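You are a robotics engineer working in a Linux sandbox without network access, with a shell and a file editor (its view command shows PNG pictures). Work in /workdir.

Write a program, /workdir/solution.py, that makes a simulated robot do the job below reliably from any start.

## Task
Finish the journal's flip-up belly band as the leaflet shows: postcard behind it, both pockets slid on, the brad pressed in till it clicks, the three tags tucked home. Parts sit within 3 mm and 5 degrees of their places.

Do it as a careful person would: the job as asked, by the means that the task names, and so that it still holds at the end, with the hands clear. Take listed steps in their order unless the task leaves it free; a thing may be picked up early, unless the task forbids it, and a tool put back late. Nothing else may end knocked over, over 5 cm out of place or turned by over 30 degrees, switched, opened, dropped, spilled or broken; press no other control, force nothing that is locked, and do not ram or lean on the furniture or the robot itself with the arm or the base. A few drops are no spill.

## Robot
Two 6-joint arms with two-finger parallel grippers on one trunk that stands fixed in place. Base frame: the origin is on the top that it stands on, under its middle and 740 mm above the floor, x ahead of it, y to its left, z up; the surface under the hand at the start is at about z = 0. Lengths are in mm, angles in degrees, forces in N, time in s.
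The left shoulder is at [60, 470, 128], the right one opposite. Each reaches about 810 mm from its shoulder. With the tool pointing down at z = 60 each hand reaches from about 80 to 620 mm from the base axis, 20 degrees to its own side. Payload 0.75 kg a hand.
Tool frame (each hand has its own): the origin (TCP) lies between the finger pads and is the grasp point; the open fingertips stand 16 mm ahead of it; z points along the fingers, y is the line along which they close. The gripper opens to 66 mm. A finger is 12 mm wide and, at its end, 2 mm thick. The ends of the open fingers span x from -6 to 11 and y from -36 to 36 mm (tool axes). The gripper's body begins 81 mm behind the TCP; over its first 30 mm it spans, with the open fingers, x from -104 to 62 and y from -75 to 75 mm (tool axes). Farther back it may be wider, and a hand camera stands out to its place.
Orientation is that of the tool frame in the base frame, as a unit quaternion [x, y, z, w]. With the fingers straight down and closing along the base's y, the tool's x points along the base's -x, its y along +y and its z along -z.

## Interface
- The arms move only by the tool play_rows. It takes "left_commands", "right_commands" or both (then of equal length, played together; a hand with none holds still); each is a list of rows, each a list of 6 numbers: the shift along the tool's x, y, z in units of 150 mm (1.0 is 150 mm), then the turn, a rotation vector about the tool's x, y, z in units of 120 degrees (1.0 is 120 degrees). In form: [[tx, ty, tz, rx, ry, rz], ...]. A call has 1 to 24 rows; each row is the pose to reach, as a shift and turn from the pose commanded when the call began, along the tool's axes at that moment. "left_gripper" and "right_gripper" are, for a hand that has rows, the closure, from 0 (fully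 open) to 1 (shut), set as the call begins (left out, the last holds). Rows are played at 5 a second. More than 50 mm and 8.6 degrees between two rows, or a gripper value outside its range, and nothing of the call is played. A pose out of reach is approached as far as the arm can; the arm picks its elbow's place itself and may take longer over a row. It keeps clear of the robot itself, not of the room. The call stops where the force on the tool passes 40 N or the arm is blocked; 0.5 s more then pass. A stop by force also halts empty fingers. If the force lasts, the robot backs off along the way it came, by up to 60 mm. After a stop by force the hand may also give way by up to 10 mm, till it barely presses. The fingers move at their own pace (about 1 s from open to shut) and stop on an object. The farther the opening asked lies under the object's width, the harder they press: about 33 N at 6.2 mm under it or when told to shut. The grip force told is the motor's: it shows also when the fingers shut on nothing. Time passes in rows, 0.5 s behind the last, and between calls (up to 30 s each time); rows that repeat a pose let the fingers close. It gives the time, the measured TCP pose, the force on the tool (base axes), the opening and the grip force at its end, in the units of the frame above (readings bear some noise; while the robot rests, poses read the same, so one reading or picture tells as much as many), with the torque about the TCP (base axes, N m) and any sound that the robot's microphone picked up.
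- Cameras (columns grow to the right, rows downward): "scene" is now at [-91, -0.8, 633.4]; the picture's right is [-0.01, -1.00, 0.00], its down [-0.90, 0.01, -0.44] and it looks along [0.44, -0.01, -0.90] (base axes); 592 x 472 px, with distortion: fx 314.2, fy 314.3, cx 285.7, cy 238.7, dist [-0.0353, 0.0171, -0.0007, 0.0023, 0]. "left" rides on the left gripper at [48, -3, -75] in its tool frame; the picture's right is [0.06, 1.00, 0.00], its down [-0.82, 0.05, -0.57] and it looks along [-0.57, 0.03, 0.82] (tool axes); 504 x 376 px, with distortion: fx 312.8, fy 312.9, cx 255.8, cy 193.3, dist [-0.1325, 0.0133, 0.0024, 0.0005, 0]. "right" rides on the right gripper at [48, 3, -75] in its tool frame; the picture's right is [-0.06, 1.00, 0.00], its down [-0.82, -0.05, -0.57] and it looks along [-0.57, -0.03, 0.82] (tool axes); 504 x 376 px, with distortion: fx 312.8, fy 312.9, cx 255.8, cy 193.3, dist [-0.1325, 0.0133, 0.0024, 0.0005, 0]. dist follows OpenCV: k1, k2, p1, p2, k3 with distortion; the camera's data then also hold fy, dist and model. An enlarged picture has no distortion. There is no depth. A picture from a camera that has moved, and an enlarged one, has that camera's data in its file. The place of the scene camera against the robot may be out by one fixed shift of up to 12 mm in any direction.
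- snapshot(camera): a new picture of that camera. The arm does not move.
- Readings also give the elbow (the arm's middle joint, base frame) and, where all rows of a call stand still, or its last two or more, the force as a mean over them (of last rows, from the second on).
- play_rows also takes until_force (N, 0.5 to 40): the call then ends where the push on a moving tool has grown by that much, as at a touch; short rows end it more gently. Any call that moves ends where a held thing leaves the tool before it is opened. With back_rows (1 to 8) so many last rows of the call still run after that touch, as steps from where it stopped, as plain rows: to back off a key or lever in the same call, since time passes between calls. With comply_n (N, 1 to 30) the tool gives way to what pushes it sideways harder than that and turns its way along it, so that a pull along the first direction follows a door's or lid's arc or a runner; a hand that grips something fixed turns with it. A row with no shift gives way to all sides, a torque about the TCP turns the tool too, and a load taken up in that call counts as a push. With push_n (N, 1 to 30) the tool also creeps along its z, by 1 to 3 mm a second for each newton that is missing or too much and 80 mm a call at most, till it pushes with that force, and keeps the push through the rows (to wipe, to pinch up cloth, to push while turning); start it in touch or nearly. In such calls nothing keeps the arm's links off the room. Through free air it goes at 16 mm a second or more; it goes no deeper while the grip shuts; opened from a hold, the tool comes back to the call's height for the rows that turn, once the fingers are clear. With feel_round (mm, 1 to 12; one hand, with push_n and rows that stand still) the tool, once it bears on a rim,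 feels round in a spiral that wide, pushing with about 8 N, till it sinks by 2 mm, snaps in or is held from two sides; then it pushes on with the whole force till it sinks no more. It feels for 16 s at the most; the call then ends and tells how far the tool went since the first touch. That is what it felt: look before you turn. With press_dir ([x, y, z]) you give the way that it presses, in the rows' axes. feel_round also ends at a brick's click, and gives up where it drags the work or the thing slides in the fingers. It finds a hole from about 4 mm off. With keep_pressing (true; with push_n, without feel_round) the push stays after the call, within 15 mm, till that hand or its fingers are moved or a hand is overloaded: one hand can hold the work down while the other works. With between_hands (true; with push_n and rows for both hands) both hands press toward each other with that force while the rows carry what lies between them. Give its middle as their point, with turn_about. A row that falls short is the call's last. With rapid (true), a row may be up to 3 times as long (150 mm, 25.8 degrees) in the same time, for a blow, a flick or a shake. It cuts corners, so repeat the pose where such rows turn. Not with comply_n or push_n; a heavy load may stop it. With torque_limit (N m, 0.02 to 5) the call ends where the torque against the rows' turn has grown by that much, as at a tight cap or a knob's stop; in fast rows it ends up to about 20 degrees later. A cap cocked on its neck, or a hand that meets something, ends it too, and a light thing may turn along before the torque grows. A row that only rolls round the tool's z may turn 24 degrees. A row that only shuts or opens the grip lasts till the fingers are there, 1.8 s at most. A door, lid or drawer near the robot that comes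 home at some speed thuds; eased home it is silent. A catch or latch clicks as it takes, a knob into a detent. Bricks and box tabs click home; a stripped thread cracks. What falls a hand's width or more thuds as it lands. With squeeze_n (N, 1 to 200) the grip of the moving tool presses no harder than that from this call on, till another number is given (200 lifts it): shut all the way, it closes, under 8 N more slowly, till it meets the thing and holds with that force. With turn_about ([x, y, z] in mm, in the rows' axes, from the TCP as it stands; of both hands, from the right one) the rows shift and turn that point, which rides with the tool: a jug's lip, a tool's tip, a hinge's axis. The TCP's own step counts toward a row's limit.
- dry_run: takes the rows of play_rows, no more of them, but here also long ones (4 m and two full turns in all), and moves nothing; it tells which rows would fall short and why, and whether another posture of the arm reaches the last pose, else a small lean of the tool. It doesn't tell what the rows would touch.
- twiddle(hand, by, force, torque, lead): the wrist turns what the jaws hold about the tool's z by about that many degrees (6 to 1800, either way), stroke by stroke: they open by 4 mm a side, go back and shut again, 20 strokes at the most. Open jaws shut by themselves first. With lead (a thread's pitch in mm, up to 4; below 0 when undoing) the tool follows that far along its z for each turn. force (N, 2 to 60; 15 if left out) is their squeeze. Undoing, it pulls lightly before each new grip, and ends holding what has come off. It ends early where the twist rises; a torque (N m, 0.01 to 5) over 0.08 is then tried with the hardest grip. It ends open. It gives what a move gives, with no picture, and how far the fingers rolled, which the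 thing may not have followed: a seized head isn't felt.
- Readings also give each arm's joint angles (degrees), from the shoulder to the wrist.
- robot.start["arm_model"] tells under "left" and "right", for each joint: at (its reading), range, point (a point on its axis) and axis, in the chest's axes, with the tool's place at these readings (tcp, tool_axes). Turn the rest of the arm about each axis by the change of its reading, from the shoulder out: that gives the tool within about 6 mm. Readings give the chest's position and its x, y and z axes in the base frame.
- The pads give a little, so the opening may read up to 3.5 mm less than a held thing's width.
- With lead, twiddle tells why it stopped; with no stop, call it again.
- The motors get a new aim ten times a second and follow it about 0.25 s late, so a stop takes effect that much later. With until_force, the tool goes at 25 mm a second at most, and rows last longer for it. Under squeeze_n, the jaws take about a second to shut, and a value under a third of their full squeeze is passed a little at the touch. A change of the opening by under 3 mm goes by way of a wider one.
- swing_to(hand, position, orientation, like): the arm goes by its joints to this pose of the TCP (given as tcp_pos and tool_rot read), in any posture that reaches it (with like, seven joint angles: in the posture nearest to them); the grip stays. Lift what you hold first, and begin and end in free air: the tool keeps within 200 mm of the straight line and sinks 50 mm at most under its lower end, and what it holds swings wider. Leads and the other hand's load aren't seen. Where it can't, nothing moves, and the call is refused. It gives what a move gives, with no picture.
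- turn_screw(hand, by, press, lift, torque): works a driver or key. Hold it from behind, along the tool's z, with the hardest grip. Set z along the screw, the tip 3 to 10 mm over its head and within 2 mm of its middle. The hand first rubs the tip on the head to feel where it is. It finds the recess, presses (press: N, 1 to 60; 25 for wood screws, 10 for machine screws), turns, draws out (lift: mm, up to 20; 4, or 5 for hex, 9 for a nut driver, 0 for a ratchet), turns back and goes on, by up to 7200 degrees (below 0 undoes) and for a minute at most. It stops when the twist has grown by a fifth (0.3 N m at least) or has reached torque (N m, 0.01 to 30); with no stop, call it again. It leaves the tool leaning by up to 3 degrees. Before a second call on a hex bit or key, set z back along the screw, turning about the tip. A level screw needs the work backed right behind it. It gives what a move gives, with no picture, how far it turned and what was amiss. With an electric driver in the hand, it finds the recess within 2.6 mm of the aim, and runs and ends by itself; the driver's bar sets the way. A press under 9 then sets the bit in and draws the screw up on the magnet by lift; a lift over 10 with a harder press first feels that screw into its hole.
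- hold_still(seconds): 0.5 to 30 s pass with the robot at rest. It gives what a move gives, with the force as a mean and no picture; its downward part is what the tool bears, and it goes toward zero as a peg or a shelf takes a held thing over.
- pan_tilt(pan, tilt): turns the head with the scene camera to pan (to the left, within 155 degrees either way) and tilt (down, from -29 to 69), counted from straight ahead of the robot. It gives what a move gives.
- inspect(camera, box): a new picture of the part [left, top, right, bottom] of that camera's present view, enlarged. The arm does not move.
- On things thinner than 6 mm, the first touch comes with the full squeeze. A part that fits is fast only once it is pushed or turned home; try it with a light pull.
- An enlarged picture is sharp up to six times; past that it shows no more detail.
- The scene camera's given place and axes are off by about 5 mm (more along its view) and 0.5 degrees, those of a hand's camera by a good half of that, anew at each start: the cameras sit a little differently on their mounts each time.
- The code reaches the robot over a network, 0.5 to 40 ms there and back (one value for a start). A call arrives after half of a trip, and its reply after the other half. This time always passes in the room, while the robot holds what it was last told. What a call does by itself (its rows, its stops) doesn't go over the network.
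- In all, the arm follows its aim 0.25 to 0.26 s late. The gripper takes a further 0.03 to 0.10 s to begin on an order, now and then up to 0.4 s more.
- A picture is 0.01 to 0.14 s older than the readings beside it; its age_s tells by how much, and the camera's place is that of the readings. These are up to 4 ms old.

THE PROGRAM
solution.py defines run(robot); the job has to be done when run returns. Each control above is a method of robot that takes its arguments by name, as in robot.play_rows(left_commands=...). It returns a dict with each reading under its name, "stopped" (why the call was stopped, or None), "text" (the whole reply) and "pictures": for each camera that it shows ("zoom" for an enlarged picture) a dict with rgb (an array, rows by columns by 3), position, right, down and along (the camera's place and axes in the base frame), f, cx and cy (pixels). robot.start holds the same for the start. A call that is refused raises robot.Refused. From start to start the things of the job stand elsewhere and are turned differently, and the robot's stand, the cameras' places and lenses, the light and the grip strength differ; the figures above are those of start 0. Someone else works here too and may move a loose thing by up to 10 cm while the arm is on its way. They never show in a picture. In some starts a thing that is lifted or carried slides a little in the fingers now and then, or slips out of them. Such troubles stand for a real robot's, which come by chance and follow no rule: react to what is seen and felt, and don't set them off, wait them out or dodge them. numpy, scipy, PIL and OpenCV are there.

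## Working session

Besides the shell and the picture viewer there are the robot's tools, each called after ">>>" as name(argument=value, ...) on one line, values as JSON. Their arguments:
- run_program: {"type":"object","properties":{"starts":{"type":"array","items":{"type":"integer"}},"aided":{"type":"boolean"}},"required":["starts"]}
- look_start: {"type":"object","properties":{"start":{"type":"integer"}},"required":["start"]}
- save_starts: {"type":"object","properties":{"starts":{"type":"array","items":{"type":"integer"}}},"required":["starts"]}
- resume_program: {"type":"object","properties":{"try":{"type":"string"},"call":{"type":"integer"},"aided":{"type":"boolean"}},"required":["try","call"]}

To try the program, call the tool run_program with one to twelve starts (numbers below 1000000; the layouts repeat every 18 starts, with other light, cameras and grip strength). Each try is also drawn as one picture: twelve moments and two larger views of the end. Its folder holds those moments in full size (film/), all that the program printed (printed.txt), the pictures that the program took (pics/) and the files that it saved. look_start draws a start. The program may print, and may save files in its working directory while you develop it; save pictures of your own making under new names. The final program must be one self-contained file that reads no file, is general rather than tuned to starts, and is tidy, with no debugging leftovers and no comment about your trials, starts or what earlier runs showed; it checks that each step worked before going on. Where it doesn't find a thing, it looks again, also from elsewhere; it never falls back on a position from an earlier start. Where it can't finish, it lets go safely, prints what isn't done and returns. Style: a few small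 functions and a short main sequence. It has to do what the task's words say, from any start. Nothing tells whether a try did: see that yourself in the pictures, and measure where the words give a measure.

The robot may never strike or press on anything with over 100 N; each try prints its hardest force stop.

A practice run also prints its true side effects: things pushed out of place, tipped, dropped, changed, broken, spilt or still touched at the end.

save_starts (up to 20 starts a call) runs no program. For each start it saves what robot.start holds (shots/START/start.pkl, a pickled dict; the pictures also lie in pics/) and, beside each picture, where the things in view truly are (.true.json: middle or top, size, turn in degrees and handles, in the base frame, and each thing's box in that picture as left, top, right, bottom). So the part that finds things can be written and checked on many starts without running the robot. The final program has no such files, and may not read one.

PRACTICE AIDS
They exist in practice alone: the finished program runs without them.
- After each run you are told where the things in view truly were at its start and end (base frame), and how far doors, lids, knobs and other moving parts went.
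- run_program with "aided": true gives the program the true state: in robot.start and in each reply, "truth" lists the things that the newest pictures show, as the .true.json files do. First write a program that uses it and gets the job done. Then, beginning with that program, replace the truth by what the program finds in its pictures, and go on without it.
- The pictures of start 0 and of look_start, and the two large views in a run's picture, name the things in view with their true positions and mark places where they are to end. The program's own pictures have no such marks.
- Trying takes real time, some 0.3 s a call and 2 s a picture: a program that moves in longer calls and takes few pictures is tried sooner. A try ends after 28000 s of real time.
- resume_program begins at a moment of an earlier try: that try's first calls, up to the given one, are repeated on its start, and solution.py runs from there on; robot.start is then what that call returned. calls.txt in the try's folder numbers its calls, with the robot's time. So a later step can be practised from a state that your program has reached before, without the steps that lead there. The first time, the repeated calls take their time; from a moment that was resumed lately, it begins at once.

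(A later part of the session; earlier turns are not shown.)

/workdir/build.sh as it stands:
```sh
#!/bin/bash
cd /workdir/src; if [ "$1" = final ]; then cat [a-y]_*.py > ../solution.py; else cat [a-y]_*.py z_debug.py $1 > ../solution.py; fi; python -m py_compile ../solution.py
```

```bash
cd /workdir/src; cat f_steps.py z_debug.py
```

```text
# ---------------------------------------------------------------- the band

def swing_band(desk, first, last):
    """Sweep the shut fingers round the band's hinge, from one angle to another."""
    arm, J = desk.right, desk.where['journal']
    points = [apply(J @ on_band(0, angle), (-8, -4, 3)) for angle in np.linspace(first, last, 7)]
    arcs = [[at(*point, heading, -55) for point in points] for heading in (90, 80, 70)]
    arc, aside = next((arc for arc in arcs if arm.reaches(*arc)), arcs[0]), pose(J[:3, 0] * 70)
    arm.grip(0)
    arm.hop(aside @ arc[0], 150)
    for goal in arc:
        arm.move(goal, stride=8)
    arm.move(raised(aside @ arm.hand, 20))
    arm.grip(66)
    park(arm)


def fold_band(desk):
    """Tip the band over from behind; from lower down if it has fallen back."""
    for first in (120, 172):
        if band_is_down(desk):
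            return
        swing_band(desk, max(first, band_angle(desk) + 17), 48)
        survey(desk, 'journal')
    if not band_is_down(desk):
        raise Trouble('the band has not folded down')


# ---------------------------------------------------------------- the postcard, the pockets and the tags

def grip_for(desk, name):
    """The arm for a part, and its hand's pose on it, leaning as little as the reach allows (None if too far)."""
    arm, (base, place) = desk.left if name == 'dotted tag' else desk.right, HOMES[name]
    grasp = {'postcard': at(-42, 0, 5.5, 180), 'pocket': at(0, 0, 1.8, 90),
             'tag': at(28, 0, 5.5, 90 * arm.sign)}[name.split()[-1]]
    for lean in (-15, -22, -30) if name == 'postcard' else LEANS:
        if name in ON_BAND and name not in desk.laid and lead_on_trunk(desk.where['journal'], lean) < 82:
            break
        if arm.reaches(*(raised(T @ grasp @ at(pitch=lean), 25) for T in (desk.where[name], desk.where[base] @ place))):
            return arm, grasp @ at(pitch=lean)
    return arm, None


def bring_over(desk, name):
    """Move a pocket or a tag that is out of reach or hemmed in to the postcard's empty stand."""
    survey(desk, 'board')
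    goal = free_stand(desk) @ (at(-22, -10, yaw=135) if name == 'dotted tag' else at())
    if name.endswith('tag'):
        grasps = [at(28, 0, 5.5, yaw) for yaw in (-90, 90, 180, 0, 135, -135, 45, -45)]
    else:
        grasps = [at(x, 0, 6, yaw) for x in (-4, 8, -18) for yaw in (180, 0)] + [at(0, y, 3, 90) for y in (-17, 17)]
    for arm, lean, grasp in itertools.product((desk.right, desk.left), (0, -20), grasps):
        grasp = grasp @ at(pitch=lean)
        hands = [raised(T @ grasp, 25) for T in (desk.where[name], goal)]
        if arm.reaches(*hands) and tilt_of(hands[0]) < 35 and has_room(desk, name, desk.where[name] @ grasp):
            look_at(desk, arm, name, grasp)
            hold = take(desk, arm, name, grasp)
            hold.lift()
            hold.set_down(goal)
            return park(arm)


def lay_postcard(hold):
    """Lay the postcard on the page; if the band is down already, beside it, to go under it."""
    place = HOMES['postcard'][1] @ at(-72 * hold.desk.folded)
    hold.carry(raised(hold.desk.where['journal'] @ place, 20))
    hold.arm.glide(hold.hand_for(raised(hold.sight() @ place, 4)), within=1)


def thread_pocket(hold):
    """Hold a pocket's channel before the band's tip and feel it on, from a little high to a little low."""
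    desk, arm = hold.desk, hold.arm
    hold.carry(raised(desk.where['journal'] @ on_band(MOUTH - 10), 14))
    for _ in range(3):
        arm.glide(hold.hand_for(raised(hold.sight() @ on_band(MOUTH - 8), 1.5)), within=1)
        corner = apply(desk.where['journal'] @ at(z=PAGE), box(0, 120, -120, -30) @ np.eye(2, 3))
        J = hold.sight(near=corner, shape=np.vstack([SHAPES['journal'], BAND]))
        arm.glide(hold.hand_for(raised(J @ on_band(MOUTH - 2), 1.2)), within=0.7)
        for height in np.linspace(1.2, -1.8, 7):
            arm.lean(hold.hand_for(raised(J @ on_band(MOUTH + 5), height)), stride=20)
            if (inv(J) @ hold.pose)[1, 3] > MOUTH + 3:
                break
        if (inv(hold.sight()) @ hold.pose)[1, 3] > MOUTH + 2:
            return arm.lean(hold.hand_for(J @ on_band(MOUTH + 20, 0.3)))
    raise Trouble(f'the {hold.name} does not go onto the band')


def start_tag(hold):
    """Rest a tag's nose on its pocket's lip and push it into the slot."""
    def nose_at(P, x, height):
        return hold.hand_for(P @ at(x, 0, 5.8 + height, pitch=-2) @ at(38))
    arm = hold.arm
    hold.carry(nose_at(hold.desk.where[HOMES[hold.name][0]], 27, 16) @ hold.inhand)
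    for press in (1, 2, 0):
        arm.glide(nose_at(hold.sight(), 26, 5), within=1)
        P = hold.sight()
        arm.glide(nose_at(P, 24.5, 2.5), within=0.7)
        for x in (24, 20, 16, 12):
            arm.lean(nose_at(P, x, -press))
        P = hold.sight()
        if apply(inv(P) @ hold.pose, (-38, 0, 0))[0] < 16:
            return
        arm.lean(nose_at(P, 25, 1))
    raise Trouble(f'the {hold.name} does not go into its pocket')


def is_started(name, T, slack):
    """Whether a part with this pose, on what it goes on or into, only has to slide to its place."""
    off = inv(HOMES[name][1]) @ T
    x, y, z = off[:3, 3]
    inside = {'postcard': -75 < x < 12 and abs(y) < 12, 'pocket': abs(x) < 4 and T[1, 3] > MOUTH + 6,
              'tag': -6 < x < 40 and abs(y) < 5}[name.split()[-1]]
    return inside and abs(z) < slack and abs(yaw_of(off)) < 15 and tilt_of(off) < 6


def slide_home(hold):
    """Slide a started part to its place in stages, measuring it after each."""
    desk, name, (base, place) = hold.desk, hold.name, HOMES[hold.name]
    desk.laid[name], seen = inv(desk.where[base]) @ hold.pose, []
    for stage in range(10):
        if base == 'journal' and desk.misplacement(name) < 10:  # from here little of the journal shows
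            hold.check()
        else:
            hold.sight()
        B = desk.where[base]
        desk.laid[name], seen = inv(B) @ hold.pose, seen + [B]
        if distance(B, seen[max(stage - 1, 0)], 100) > (15 if base == 'journal' else 8):
            raise Trouble(f'the {name} drags the {base} along')
        if abs((inv(place) @ desk.laid[name])[0, 3]) < 8:
            B = desk.seat(name)
        x, y, z = apply(inv(B @ place), hold.pose[:3, 3])
        if norm((x, y, z / 2.5)) < 0.7 + 0.1 * stage:
            break
        if name.endswith('pocket'):
            short = min(y + 40, 0)
            goal = on_band(place[1, 3] + short, 2 if short < 0 else 0.3)
        else:
            short = np.sign(x) * max(abs(x) - 14, 0)
            goal = place @ at(short, 0, 0.5 + np.clip(z / 2, 0, 1.2))  # pressed down, it would drag the journal
        if abs(short) > 0:
            hold.arm.move(hold.hand_for(B @ goal), stride=5)
        else:
            hold.arm.glide(hold.hand_for(B @ goal), within=0.6, patience=4, learn=0.15)
            if norm((x, y, z / 2.5)) < 1.2 + 0.2 * stage:
                break
    desk.laid[name] = inv(desk.where[base]) @ hold.pose
    hold.release()


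def look_home(desk, arm, name, grasp):
    """Hold the open hand over a part's place and measure what it goes on or into."""
    base, place = HOMES[name]
    arm.hop(desk.where[base] @ place @ grasp @ at(z=50))
    observe(desk, arm, 'journal', doubt=4 * FLAT)
    desk.follow_journal()
    if base in ON_BAND:
        observe(desk, arm, base, doubt=LEVEL)


def examine(desk, arm, name, grasp):
    """Measure a part and its place, and note whether it is started there; the open hand stays over the part."""
    base = HOMES[name][0]
    anchor = base if name.endswith('tag') else name
    gauged = gauge(desk, anchor) if anchor in desk.laid and anchor != 'green pocket' else None
    if name.endswith('tag') or norm((desk.where[name] - desk.where['journal'])[:2, 3]) < 170:
        look_home(desk, arm, name, grasp)
    slack = 2.2 if desk.laid.pop(name, None) is None else 3.3
    T = look_at(desk, arm, name, grasp)
    if name == 'dotted tag' and desk.covers(name, T):
        observe(desk, arm, base, near=apply(desk.where[base], LID * (1.5, 1.5, 1)))
    if gauged is not None:  # this tells best where the journal lies under the hand
        shift = (desk.where[anchor] - desk.where['journal'] @ gauged)[:2, 3]
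        desk.where['journal'] = at(*shift * (norm(shift) < 8)) @ desk.where['journal']
    if base in ON_BAND:
        desk.laid[base] = inv(desk.where['journal']) @ desk.where[base]
    T = inv(desk.where[base]) @ T
    if is_started(name, T, slack):
        desk.laid[name] = at(*T[:3, 3], yaw_of(T))
        desk.where[name] = desk.where[base] @ desk.laid[name]


def place_part(desk, name):
    """Get a flat part to its place from wherever it is now, till the cameras find it there."""
    if name not in desk.laid:
        T = survey(desk, name)
        grasp = grip_for(desk, name)[1]
        if name == 'postcard':
            if not band_is_down(desk) and band_angle(desk) < 85:  # it leans into the hand's way
                swing_band(desk, 40, 88)
        elif not desk.covers(name, T) and (grasp is None or not has_room(desk, name, T @ grasp)):
            bring_over(desk, name)
    for tolerance in (2, 2, 2.4, 2.8) if name in desk.laid else (1.5, 1.7, 2, 2.4, 2.8):
        arm, grasp = grip_for(desk, name)
        if grasp is None:
            raise Trouble(f'the {name} is out of reach')
        examine(desk, arm, name, grasp)
        if name in desk.laid and desk.misplacement(name) < tolerance:
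            return
        hold = take(desk, arm, name, grasp)
        if name not in desk.laid:
            hold.lift()
            {'postcard': lay_postcard, 'pocket': thread_pocket, 'tag': start_tag}[name.split()[-1]](hold)
        slide_home(hold)
    raise Trouble(f'the {name} does not stay in its place')


# ---------------------------------------------------------------- the brad

def ways_to_take(desk, T):
    """Each way to take the brad at T: the arm, the brad's pose spun to suit, and the hand's pose on it.
    The fingers close across its head or, if it lies on its side, also from end to end."""
    headward = yaw_of(T @ at(pitch=-90))
    headings = (45, 0, 90, -45, 135, -90) if abs(T[2, 2]) > 0.9 else (headward, headward + 180)
    ways = []
    for lean, heading in itertools.product((-20, 0, 20, -35, 32, -45, -48, -51), headings):
        B = spun(T, heading)
        slant = np.radians(lean) - np.arctan2(*(at(yaw=-heading) @ B)[[0, 2], 2])
        ways.append((B, at(-2 * np.sin(slant), 0, 0.3 + 2 * np.sin(slant) ** 2, pitch=np.degrees(slant))))
    for lean, yaw in itertools.product((0, -20, 20, -35), (90, -90)) if abs(T[2, 2]) < 0.2 else ():
        ways.append((spun(T, headward), at(2, 0, -3.5, pitch=-90) @ at(yaw=yaw, pitch=lean)))
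    ways = [(arm, B, grasp) for arm in (desk.right, desk.left) for B, grasp in ways
            if is_clear(desk, B @ grasp) and arm.reaches(B @ grasp, B @ grasp @ at(z=50))]
    roomy = [(arm, B, grasp) for arm, B, grasp in ways if has_room(desk, 'brad', B @ grasp)]
    return roomy or ways[2 * len(desk.tried['brad']):]


def plan_for_brad(desk, T):
    """A way to take the brad, and its goal: the band's hole if the hand can right it in one go,
    or else the postcard's stand, where it is to lie as near to its side as the hand can turn it."""
    ways, hole = ways_to_take(desk, T), desk.where['journal'] @ HOMES['brad'][1]
    choices = [[hole @ at(yaw=yaw) for yaw in (135, 45, 90, 180, 0)]]
    for tilt in (90, 100, 135, 180):
        rest = raised(free_stand(desk), -body(brad, at(pitch=tilt))[:, 2].min())
        choices.append([rest @ at(yaw=yaw, pitch=tilt) @ at(yaw=spin) for yaw in (45, -90, 90, 0) for spin in (0, 180)])
    for goals in choices:
        for (arm, B, grasp), goal in itertools.product(ways, goals):
            if is_clear(desk, goal @ grasp) and arm.reaches(goal @ grasp, raised(goal @ grasp, 30)):
                return arm, B, grasp, goal
    raise Trouble('the brad is out of reach')


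def pick_up_brad(desk):
    """Take the brad so that it can go into the band's hole; returns the hold and its pose there."""
    for _ in range(4):
        arm, desk.where['brad'], grasp, goal = plan_for_brad(desk, find_brad(desk))
        park(desk.left if arm is desk.right else desk.right)
        look_at(desk, arm, 'brad', grasp)
        hold = take(desk, arm, 'brad', grasp)
        hold.lift()
        if tilt_of(goal) < 45:
            return hold, goal
        hold.set_down(goal)
        park(arm)
    raise Trouble('the brad cannot be turned upright')


def feel_for_hole(hold, place):
    """Lower the brad at a place on the journal, and press if its pin goes in; returns whether it did."""
    arm = hold.arm
    arm.glide(hold.hand_for(hold.sight() @ place @ at(z=15)), within=1)
    hole = hold.sight() @ place
    arm.glide(hold.hand_for(raised(hole, 12)))
    for height in range(9, -10, -2):
        arm.lean(hold.hand_for(raised(hole, height)), stride=20)
        above = (hold.pose - hole)[2, 3]
        if hold.desk.has_clicked() or above > height + 5.5:
            break
    return hold.desk.has_clicked() or above < 6


def press_on_head(desk, arm):
    """Press the brad, which stands in the hole below the hand, with the shut fingertips."""
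    hole = observe(desk, arm, 'journal', doubt=FLAT) @ HOMES['brad'][1]
    desk.where['brad'] = spun(hole, yaw_of(arm.hand))
    if distance(observe(desk, arm, 'brad'), hole) < 4:
        top = pose(hole[:3, 3] + (0, 0, 7), arm.hand[:3, :3]) @ at(4 * np.sign(arm.hand[2, 0]))
        arm.grip(0)
        arm.glide(raised(top, 5))
        for depth in range(0, 9, 2):
            if not desk.has_clicked():
                arm.lean(raised(top, -depth), stride=20)
        arm.move(raised(arm.hand, 20))


def press_brad(desk):
    """Take the brad by its head, find the band's hole with its pin and press till it clicks."""
    if desk.laid.pop('brad', None) is None or not desk.has_clicked():
        hold, goal = pick_up_brad(desk)
        place = inv(desk.where['journal']) @ goal
        hold.carry(raised(goal, 22))
        desk.sounds.clear()
        if not any(feel_for_hole(hold, place @ at(*off)) for off in [(0, 0), *circle(0, 0, 1.3, 4), (3, 0), (-3, 0)]):
            raise Trouble("the brad does not find the band's hole")
        hold.release()
        if not desk.has_clicked():
            press_on_head(desk, hold.arm)
    if not desk.has_clicked():
        raise Trouble('the brad has not clicked in')
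    desk.laid['brad'] = HOMES['brad'][1]


# ---------------------------------------------------------------- the whole job

def clear_hands(desk):
    """Leave a started part where it is and put any other back, then open and park both hands."""
    hold = desk.hold
    if hold is not None:
        try:
            hold.check()
            if hold.name not in desk.laid:
                hold.arm.move(raised(hold.arm.hand, 15))
                hold.set_down(hold.origin)
        except Trouble:
            desk.laid.pop(hold.name, None)
    if desk.hold is not None:
        hold.release()
    for arm in (desk.left, desk.right):
        if arm.opening < 60:
            arm.grip(66)
        park(arm)


def attempt(desk, step, *arguments):
    """Do a step; if it goes wrong, clear the hands and do it again from what is to be seen then."""
    mishaps = Trouble, desk.robot.Refused, ValueError, LookupError, cv2.error
    for _ in range(6):
        try:
            step(desk, *arguments)
            clear_hands(desk)
            return True
        except mishaps as trouble:
            print(trouble)
            with contextlib.suppress(*mishaps):
                clear_hands(desk)
    return False


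def finish(desk, name):
    clear_hands(desk)
    make_room(desk)
    desk.follow_journal()
    if name == 'band':
        fold_band(desk)
    elif name == 'brad':
        press_brad(desk)
    else:
        place_part(desk, name)


# The leaflet's order. A part that comes up again is looked at, and set right if later work has shifted it.
STEPS = ['postcard', 'band', 'rose pocket', 'blue pocket', 'postcard', 'rose pocket', 'brad',
         'kraft tag', 'striped tag', 'dotted tag', 'postcard', 'kraft tag', 'striped tag', 'brad']


def run(robot):
    desk, done = Desk(robot), {}
    if attempt(desk, get_ready) and all(attempt(desk, calibrate, arm) for arm in (desk.left, desk.right)):
        for name in STEPS:
            is_new = name not in done
            done[name] = attempt(desk, finish, name)
            if is_new and not done[name]:
                break
    missing = [name for name in dict.fromkeys(STEPS) if not done.get(name)]
    print('Not done: ' + ', '.join(missing) if missing else 'The belly band is finished.')


# ======== debug layer (development only)
import pickle, time as _time, sys as _sys
np.set_printoptions(precision=2, suppress=True, linewidth=200)
_log = open('log.txt', 'w'); _n = [0]; _calls = [0]; _t0 = _time.time(); _truth = {}
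def desc(T): return np.r_[T[:3, 3], Rotation.from_matrix(T[:3, :3]).as_euler('ZYX', degrees=True)]
def log(*a): print(f'[{_calls[0]} {_time.time() - _t0:.0f}s]', *a, file=_log, flush=True)
_print = print
def print(*a, **k):
    _print(*[str(x)[:70] if isinstance(x, Exception) else x for x in a], **k)
    if 'file' not in k: log('PRINT', *a)
    if a and isinstance(a[0], Exception):
        import traceback; log('   WHERE', type(a[0]).__name__, '/'.join(f.name for f in traceback.extract_tb(a[0].__traceback__)[1:]))
_pinit = Picture.__init__
def _pi(self, data, camera):
    _pinit(self, data, camera); _n[0] += 1; self.n = _n[0]; self.rgb = data['rgb']
Picture.__init__ = _pi
_fit = fit; _fits = []
def fit(pictures, shape, T, doubt, reach):
    out = _fit(pictures, shape, T, doubt, reach)
    f = _sys._getframe(1); loc = f.f_code.co_name == 'locate'
    if loc and (reach > 3 or out[1] <= f.f_locals['best'][1] + 0.04): return out
    f = f.f_back if f.f_code.co_name in ('refit', 'locate') else f; name = f.f_locals.get('name') or getattr(f.f_locals.get('self'), 'name', '')
    d = twist(T, out[0]); k = len(_fits)
    if f.f_code.co_name in ('band_angle', '<listcomp>') and shape is not brad: _sups.append(out[1]); return out
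    if f.f_code.co_name == 'fit_brad':
        if reach > 3: return out
        if out[1] <= max(f.f_locals['best'][1], 0.55): _print(f"   hyp {f.f_locals['tilt']} {f.f_locals['yaw']} {out[1]:.2f} tilt {tilt_of(out[0]):.0f}", file=_steplog); return out
    log(f'fit{k} pic{pictures[0].n} {f.f_code.co_name} {name} sup {out[1]:.2f} at', desc(out[0]).round(1), 'd', np.r_[d[:3], np.degrees(d[3:])].round(1))
    _fits.append(0)
    pickle.dump(dict(pics=[dict(rgb=p.rgb, f=p.f, cx=p.centre[0], cy=p.centre[1], camera=p.camera, mask=np.packbits(np.isnan(p.log[..., 0]))) for p in pictures], shape='brad' if shape is brad else shape, T0=T, T=out[0], sup=out[1], doubt=doubt, reach=reach, name=name, by=f.f_code.co_name), open(f'fit{k}.pkl', 'wb'))
    return out
_steplog = open('steps.txt', 'w')
_play = Arm.play
def _pl(self, commands, **o):
    before = self.hand; r = _play(self, commands, **o); f = _sys._getframe(1); q = f.f_locals.get('q') if f.f_code.co_name == 'step' else None
    line = f"{_calls[0]} {self.side[0]} {f.f_back.f_code.co_name}/{f.f_code.co_name} at {desc(self.hand).round(1)} w {self.opening:.1f} g {self.grasp:.0f} F {np.round(r[self.side + '_ft_force'], 1)}"
    if q is not None:
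        e = twist(pose(self.shift) @ self.chain(q + self.offset)[0] @ TIP, self.hand)
        line += f" err {e[:3].round(1)} dq {np.degrees(self.q - q).round(2)} bias {np.degrees(self.bias).round(2)}"
    _print(line, file=_steplog, flush=True); return r
Arm.play = _pl
def shot(arm, points, margin, name):
    p = arm.camera.picture(arm.hand @ arm.eye, points, margin)
    pickle.dump(dict(rgb=p.rgb, f=p.f, cx=p.centre[0], cy=p.centre[1], camera=p.camera), open(name + '.pkl', 'wb')); cv2.imwrite(name + '.png', p.rgb[..., ::-1])
class _Spy:
    def __init__(s, robot): s._r = robot; s.start = robot.start; s.Refused = robot.Refused
    def __getattr__(s, n):
        def call(**k):
            r = getattr(s._r, n)(**k); _calls[0] += 1
            head = r['text'].split('time:')[0].strip() if n == 'play_rows' else ''
            known = ('time', 'left', 'right', 'chest', 'head', 'stopped', 'text', 'truth', 'pictures')
            extra = {a: b for a, b in r.items() if not a.startswith(known)} if n == 'play_rows' else {}
            if head or extra: log('NOTE', head[:300], extra)
            for t in r.get('truth', []):
                v = (t['centre'], t.get('yaw'), t.get('tilt'), t.get('now'), t.get('foot_top_z'))
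                if _truth.get(t['name']) != v and n != 'play_rows':
                    if t['name'] in _truth: log('   true', t['name'], *[x for x in v if x is not None])
                    _truth[t['name']] = v
            return r
        return call
_CL = ('Desk', 'Arm', 'Camera', 'Hold')
def _plain(o, memo):
    if isinstance(o, _Spy): return ('#robot',)
    if type(o).__name__ in _CL:
        if id(o) in memo: return ('#ref', id(o))
        memo.add(id(o)); d = dict(o.__dict__)
        if 'lens' in d: d['lens'] = {k: (v.shape if k == 'rgb' else v) for k, v in d['lens'].items()}
        return ('#obj', type(o).__name__, id(o), {k: _plain(v, memo) for k, v in d.items()})
    return o
def _built(o, robot, memo):
    if isinstance(o, tuple) and o and isinstance(o[0], str) and o[0].startswith('#'):
        if o[0] == '#robot': return robot
        if o[0] == '#ref': return memo[o[1]]
        x = memo[o[2]] = object.__new__(globals()[o[1]])
        for k, v in o[3].items(): setattr(x, k, _built(v, robot, memo))
        if hasattr(x, 'lens'): x.lens['rgb'] = np.zeros(x.lens['rgb'], np.uint8)
        return x
    return o
def checkpoint(desk, label):
    pickle.dump((_calls[0], _plain(desk, set())), open(f'state_{label}.pkl', 'wb')); log('CHECKPOINT', label)
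_attempt = attempt
def attempt(desk, step, *a):
    ok = _attempt(desk, step, *a); label = a[0].split()[0] if a and isinstance(a[0], str) else a[0].side if a else step.__name__
    while label in _labels: label += '2'
    _labels.add(label); checkpoint(desk, label); return ok
_labels = set()
_fb = fit_brad
def fit_brad(views, spots):
    pickle.dump(dict(pics=[dict(rgb=p.rgb, f=p.f, cx=p.centre[0], cy=p.centre[1], camera=p.camera, mask=np.packbits(np.isnan(p.log[..., 0]))) for p in views], spots=spots), open(f'views{_calls[0]}.pkl', 'wb'))
    T, s = _fb(views, spots); log(f'BRAD {len(views)} sup {s:.2f}', spots[-1].round() if T is None else (T[:3, 3].round(1), round(tilt_of(T)), round(yaw_of(T @ at(pitch=-90))))); return T, s
_pfb = plan_for_brad
def plan_for_brad(desk, T):
    r = _pfb(desk, T); log('PLAN', r[0].side, 'take', desc(r[1] @ r[2]).round(), 'put', desc(r[3] @ r[2]).round(), 'tilt', round(tilt_of(r[3]))); return r
_sight = Hold.sight
def _si(self, *a, **k):
    J = _sight(self, *a, **k); log('  rel', self.name, desc(inv(J @ HOMES[self.name][1]) @ self.pose).round(1), _sys._getframe(1).f_code.co_name); return J
Hold.sight = _si
_isst = is_started
def is_started(name, T, slack):
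    r = _isst(name, T, slack); d = desc(inv(HOMES[name][1]) @ T)
    if r or norm(d[:2]) < 40: log('LOOK' if r else 'NOTSTARTED', name, d.round(1))
    return r
_sups = []; _ba = band_angle
def band_angle(desk):
    _sups.clear(); a = _ba(desk); log('ANGLE', a, 'true', _truth.get('belly band', [0] * 4)[3], ''.join(str(min(9, int(10 * s))) for s in _sups)); return a
_gauge = gauge
def gauge(desk, name):
    r = _gauge(desk, name); log('GAUGE', name, None if r is None else desc(inv(HOMES[name][1]) @ r).round(1)); return r
_exa = examine
def examine(desk, arm, name, grasp):
    _exa(desk, arm, name, grasp)
    if name in desk.laid: log('MIS', name, round(desk.misplacement(name), 1))
_carry = Hold.carry; DROPS = []
def _ca(self, goal):
    if self.name in DROPS and tilt_of(goal) < 45 and norm((goal - self.pose)[:2, 3]) > 60:
        DROPS.remove(self.name); arm = self.arm
        def hop(g, height=75, stride=22):
            del arm.hop
            height = max(height, g[2, 3]); arm.move(raised(arm.hand, max(0, height - arm.hand[2, 3])))
            path = arm.path(raised(g, height - g[2, 3]), stride, 5); c = [arm.lead(q, b) for b, q in zip(path, path[1:])]
            k = np.random.default_rng(int(abs(arm.hand[0, 3]) * 1000)).uniform(0.05, 0.9); i = max(1, int(k * len(c)))
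            arm.play(c[:i]); arm.play(c[i:i + 3], **{arm.side + '_gripper': 0})
            raise Trouble(f'DROP {self.name} at {k:.2f}')
        arm.hop = hop
    _carry(self, goal)
Hold.carry = _ca
def rest(desk, *names):
    for n in names: attempt(desk, finish, n)
_run = run
def run(robot):
    if '_STATES' in globals(): globals()['_STATE'] = _STATES[min(_STATES, key=lambda t: abs(t - robot.start['time']))]
    if '_STATE' in globals():
        import base64
        _calls[0], st = pickle.loads(base64.b64decode(_STATE))
        desk = _built(st, _Spy(robot), {})
        desk.left.sounds = desk.right.sounds = desk.__dict__.setdefault('sounds', []); desk.__dict__.setdefault('tried', collections.defaultdict(list))
        try: go_on(desk)
        except Trouble as e: print('TROUBLE', e)
    else:
        log('TRUTH0', {a['name']: (a['centre'], a.get('yaw', 0)) for a in robot.start.get('truth', [])})
        try: _run(_Spy(robot))
        except Trouble as e: print('TROUBLE', e)
    log('end'); verdict(robot)
GOALS = {'fern postcard': (60, 5, 27, 0), 'rose pocket': (60, 50, 29, 0), 'blue pocket': (60, -40, 29, 0), 'brass brad': (60, -94, 29, None),
         'kraft button tag': (74, 50, 35, 0), 'striped button tag': (74, -40, 35, 0), 'dotted button tag': (-85.3, -60, 27, 180)}
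def verdict(robot):
    if 'truth' not in robot.start: return
    t = {x['name']: x for x in robot.snapshot(camera='scene')['truth']}
    if 'open journal' not in t: return
    J = at(*t['open journal']['centre'][:2], 0, t['open journal']['yaw']); out = []
    for n, g in GOALS.items():
        if n not in t: out.append(n.split()[0] + ' unseen'); continue
        e = apply(inv(J), t[n]['centre']) - g[:3]; y = 0 if g[3] is None else (t[n]['yaw'] - yaw_of(J) - g[3] + 90) % 180 - 90
        out.append(f"{n.split()[0]} -" if norm(e) > 30 else f"{n.split()[0]} {e[0]:.1f},{e[1]:.1f},{e[2]:.0f},{y:.0f}" + (' BAD' if norm(e) > 2.9 or abs(y) > 4 else ''))
    print('END', '; '.join(out), f'calls {_calls[0]}')
```

```bash
cd /workdir/src; sed -n 104,186p e_task.py; cat x1.py x2.py x3.py x4.py x5.py; cat ../lg.sh ../st.sh ../resume.sh
```

```text
def survey(desk, name):
    """Find a thing with the scene camera or, failing that, with a hand's camera from high up."""
    T = look_for(desk, name, desk.scene, desk.outlook)
    for arm in (desk.right, desk.left):
        if T is None:
            arm.hop(at(250, -300 * arm.sign, 200, 80 * arm.sign))
            T = look_for(desk, name, arm.camera, arm.hand @ arm.eye, ROUGHLY)
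            park(arm)
    if T is None:
        raise Trouble(f'the {name} is not to be seen')
    desk.where[name] = T
    return T


def observe(desk, arm, name, hiding=(), doubt=spread(2, 2, 1, 2), near=None, shape=None):
    """Measure a thing with a hand's camera, looking round about if it is not quite where it was."""
    shape, T = SHAPES[name] if shape is None else shape, desk.where[name]
    if name == 'brad':  # one view tells little of its tilt and distance
        doubt = spread(4, 3, 0.3, 0.3)
    if name == 'green pocket':  # or of this one's, which lies level on the page
        T, doubt = at(*T[:2, 3], GREEN_POCKET[2, 3], yaw_of(T)), spread(3, 0.05, 0.03, 1.5)
    hiding, reach = [*hiding, *desk.covers(name, T)], 1.5 * doubt[0, 0] ** 0.5
    picture = arm.picture(body(shape, T) if near is None else near, 4 * reach).without(*hiding)
    found, support = refit(picture, shape, T, doubt, reach, enough=0.78 if name == 'journal' else 0.6)
    is_loose = name not in ('journal', 'brad', *desk.laid)
    if support < (0.68 if is_loose else 0.5):
        picture = arm.picture(body(shape, T), 50).without(*hiding)
        T = spot(picture, BRASS, T, 25) if shape is brad else search(picture, shape, T, 50, 12)[0]
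        T, better = locate(picture, shape, T) if is_loose else refit(picture, shape, T, 4 * doubt, 6)
        found, support = (T, better) if better > max(0.6, support + 0.08) else (found, support)
    if support < 0.4:
        raise Trouble(f'the {name} is not where it was')
    desk.where[name] = on_sight_line(picture, found, desk.where[name]) if name == 'brad' else found
    return desk.where[name]


def gauge(desk, name):
    """Measure a started part on the journal, from the scene camera's view of both; None if it doesn't show there."""
    park(desk.left)
    park(desk.right)
    J, (base, place) = survey(desk, 'journal'), HOMES[name]
    desk.follow_journal()
    off = inv(place) @ desk.laid[name]
    T = J @ place @ at(*off[:2, 3], 0, yaw_of(off))
    picture = desk.scene.picture(desk.outlook, body(SHAPES[name], T), 20).without(*desk.covers(name, T))
    T, support = refit(picture, SHAPES[name], T, spread(3, 0.05, 0.05, 2), 5, enough=0.6)
    if support > 0.4:
        desk.laid[name] = inv(J) @ T
        desk.follow_journal()
        return desk.laid[name]
    return None


def is_over_journal(desk, points, margin=0):
    return (abs(apply(inv(desk.where['journal']), points)[..., :2]) < 120 + margin).all(-1)


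def is_clear(desk, hand):
    """Whether the gripper's body is above all that lies on the table and keeps off the trunk and the wall."""
    corners = apply(hand, GRIPPER)
    return ((corners[:, 2] > np.where(is_over_journal(desk, corners, 15), 45, 31)).all()
            and norm(corners[:, :2], axis=1).min() > 55 and corners[:, 0].max() < max(hand[0, 3] + 5, 500))


def fit_brad(pictures, spots):
    """The brad's pose, however it lies, and its support, from pictures and the spot where it shows in each."""
    best = None, 0
    for tilt, yaw in [(0, 0), (180, 0)] + [(tilt, yaw) for tilt in (30, 90, 135) for yaw in range(0, 360, 45)]:
        middles = [fit([picture], brad, at(*point, yaw, tilt), spread(4, 4, 8, 8), 6)[0][:3, 3]
                   for picture, point in zip(pictures, meeting(pictures, spots)[1])]
        centred = [copy.copy(picture) for picture in pictures]
        for picture, middle in zip(centred, middles):
            picture.camera = pose(-middle) @ picture.camera
        turned, support = fit(centred, brad, at(yaw=yaw, pitch=tilt), spread(2, 2, 15, 15), 2)
        support += 0.08 * (tilt == 0)  # upright, its pin may be out of sight in a hole
        best = max(best, (pose(meeting(pictures, middles)[0]) @ turned, support), key=lambda x: x[1])
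    return best


def study_brad(desk, T, buttons):
    """Fit the brad to two low views of a spot, from the hand on that side."""
def go_on(desk):
    for arm in (desk.left, desk.right):
        arm.read(desk.robot.start); arm.aim = arm.q; arm.unsure = True
    rest(desk, 'brad')

DROPS = ['postcard', 'rose pocket', 'blue pocket', 'brad', 'kraft tag', 'striped tag', 'dotted tag']

DROPS = ['brad'] * 3; STEPS = ['postcard', 'band', 'rose pocket', 'blue pocket', 'brad']
_a2 = attempt
def attempt(*a): return _a2(*a) or _a2(*a)
def feel_for_hole(hold, place):
    arm = hold.arm
    arm.glide(hold.hand_for(hold.sight() @ place @ at(z=15)), within=1)
    hole = hold.sight() @ place
    arm.glide(hold.hand_for(raised(hole, 12)))
    for height in range(9, 0, -2):
        arm.lean(hold.hand_for(raised(hole, height)), stride=20)
    return True
def go_on(desk):
    rest(desk, 'brad')
    arm = desk.right
    arm.hop(at(300, -20, 60, 60, -20))
    path = arm.path
    def bad(*a, **k):
        arm.path = path; raise Trouble('test')
    arm.path = bad
    park(arm); print(desc(arm.hand))
def _run(robot):
    desk = Desk(robot)
    attempt(desk, get_ready); band_angle(desk); attempt(desk, calibrate, desk.left)
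    arm = desk.left
    for h, way in (90, 10), (0, 10), (90, 40), (0, 30):
        J = survey(desk, 'journal'); push_journal(desk, h, way)
        log('PUSH', h, way, 'got', desc(inv(J) @ survey(desk, 'journal')).round(1)[[0, 1, 3]], band_angle(desk))
    if J[0, 3] > 280: return
    arm.move(at(150, 250, 150, -40))
    start = inv(arm.chain(arm.aim)[0])
    for label, R in dict(A=at(yaw=-118, pitch=-33), B=at(yaw=-118, pitch=-40), C=at(yaw=-125, pitch=-36)).items():
        out = []
        for x in (5, 25, 45, 65):
            for y in (20, 40, 60, 80):
                goal = at(x, y, 12) @ R
                rows = [twist(np.eye(4), start @ T @ inv(TIP)) / np.repeat([150, np.radians(120)], 3) for T in (raised(goal, 88), goal, at(40) @ goal)]
                t = robot.dry_run(left_commands=np.array(rows).tolist())['text']
                out.append(('o' if 'every row' in t else 'x') + ('' if arm.reaches(goal) else '?'))
            out.append('|')
        log('DRY', label, ' '.join(out))
#!/bin/bash
# lg.sh RUN [from-call] [to-call] [pattern] : compact log
awk -v n=${2:-0} -v m=${3:-99999} '{c=substr($1,2)+0} c>=n && c<=m' $(ls -d /workdir/runs/$1* | head -1)/log.txt | grep -E "${4:-.}" | sed 's/  */ /g; s/\[ /[/g; s/ pic[0-9]*//; s/ [0-9]*s\]/]/; s/\. / /g; s/\.\]/]/g; s/ button tag//' | cut -c1-130
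#!/bin/bash
# st.sh RUN from to : steps
awk -v a=$2 -v b=$3 '$1>=a && $1<=b' $(ls -d /workdir/runs/$1* | head -1)/steps.txt | sed 's/  */ /g; s/\[ /[/g; s/glide\/step/./; s/dq.*//' | cut -c1-150
#!/bin/bash
# resume.sh RUN LABEL extra.py : solution.py that goes on (go_on(desk) in extra.py) from that checkpoint
cd /workdir; ./build.sh $3
python - "$1" "$2" <<'PY'
import sys,glob,base64,pickle
f=glob.glob(f'/workdir/runs/{sys.argv[1]}*/state_{sys.argv[2]}.pkl')[0]; b=open(f,'rb').read()
open('/workdir/solution.py','a').write(f"\n_STATE = {base64.b64encode(b)!r}\n"); print(f.split('/')[3], 'call', pickle.loads(b)[0])
PY
```

```bash
cd /workdir; ./build.sh && cp -r src src_bak8 && wc -l solution.py
```

```text
1592 solution.py
```

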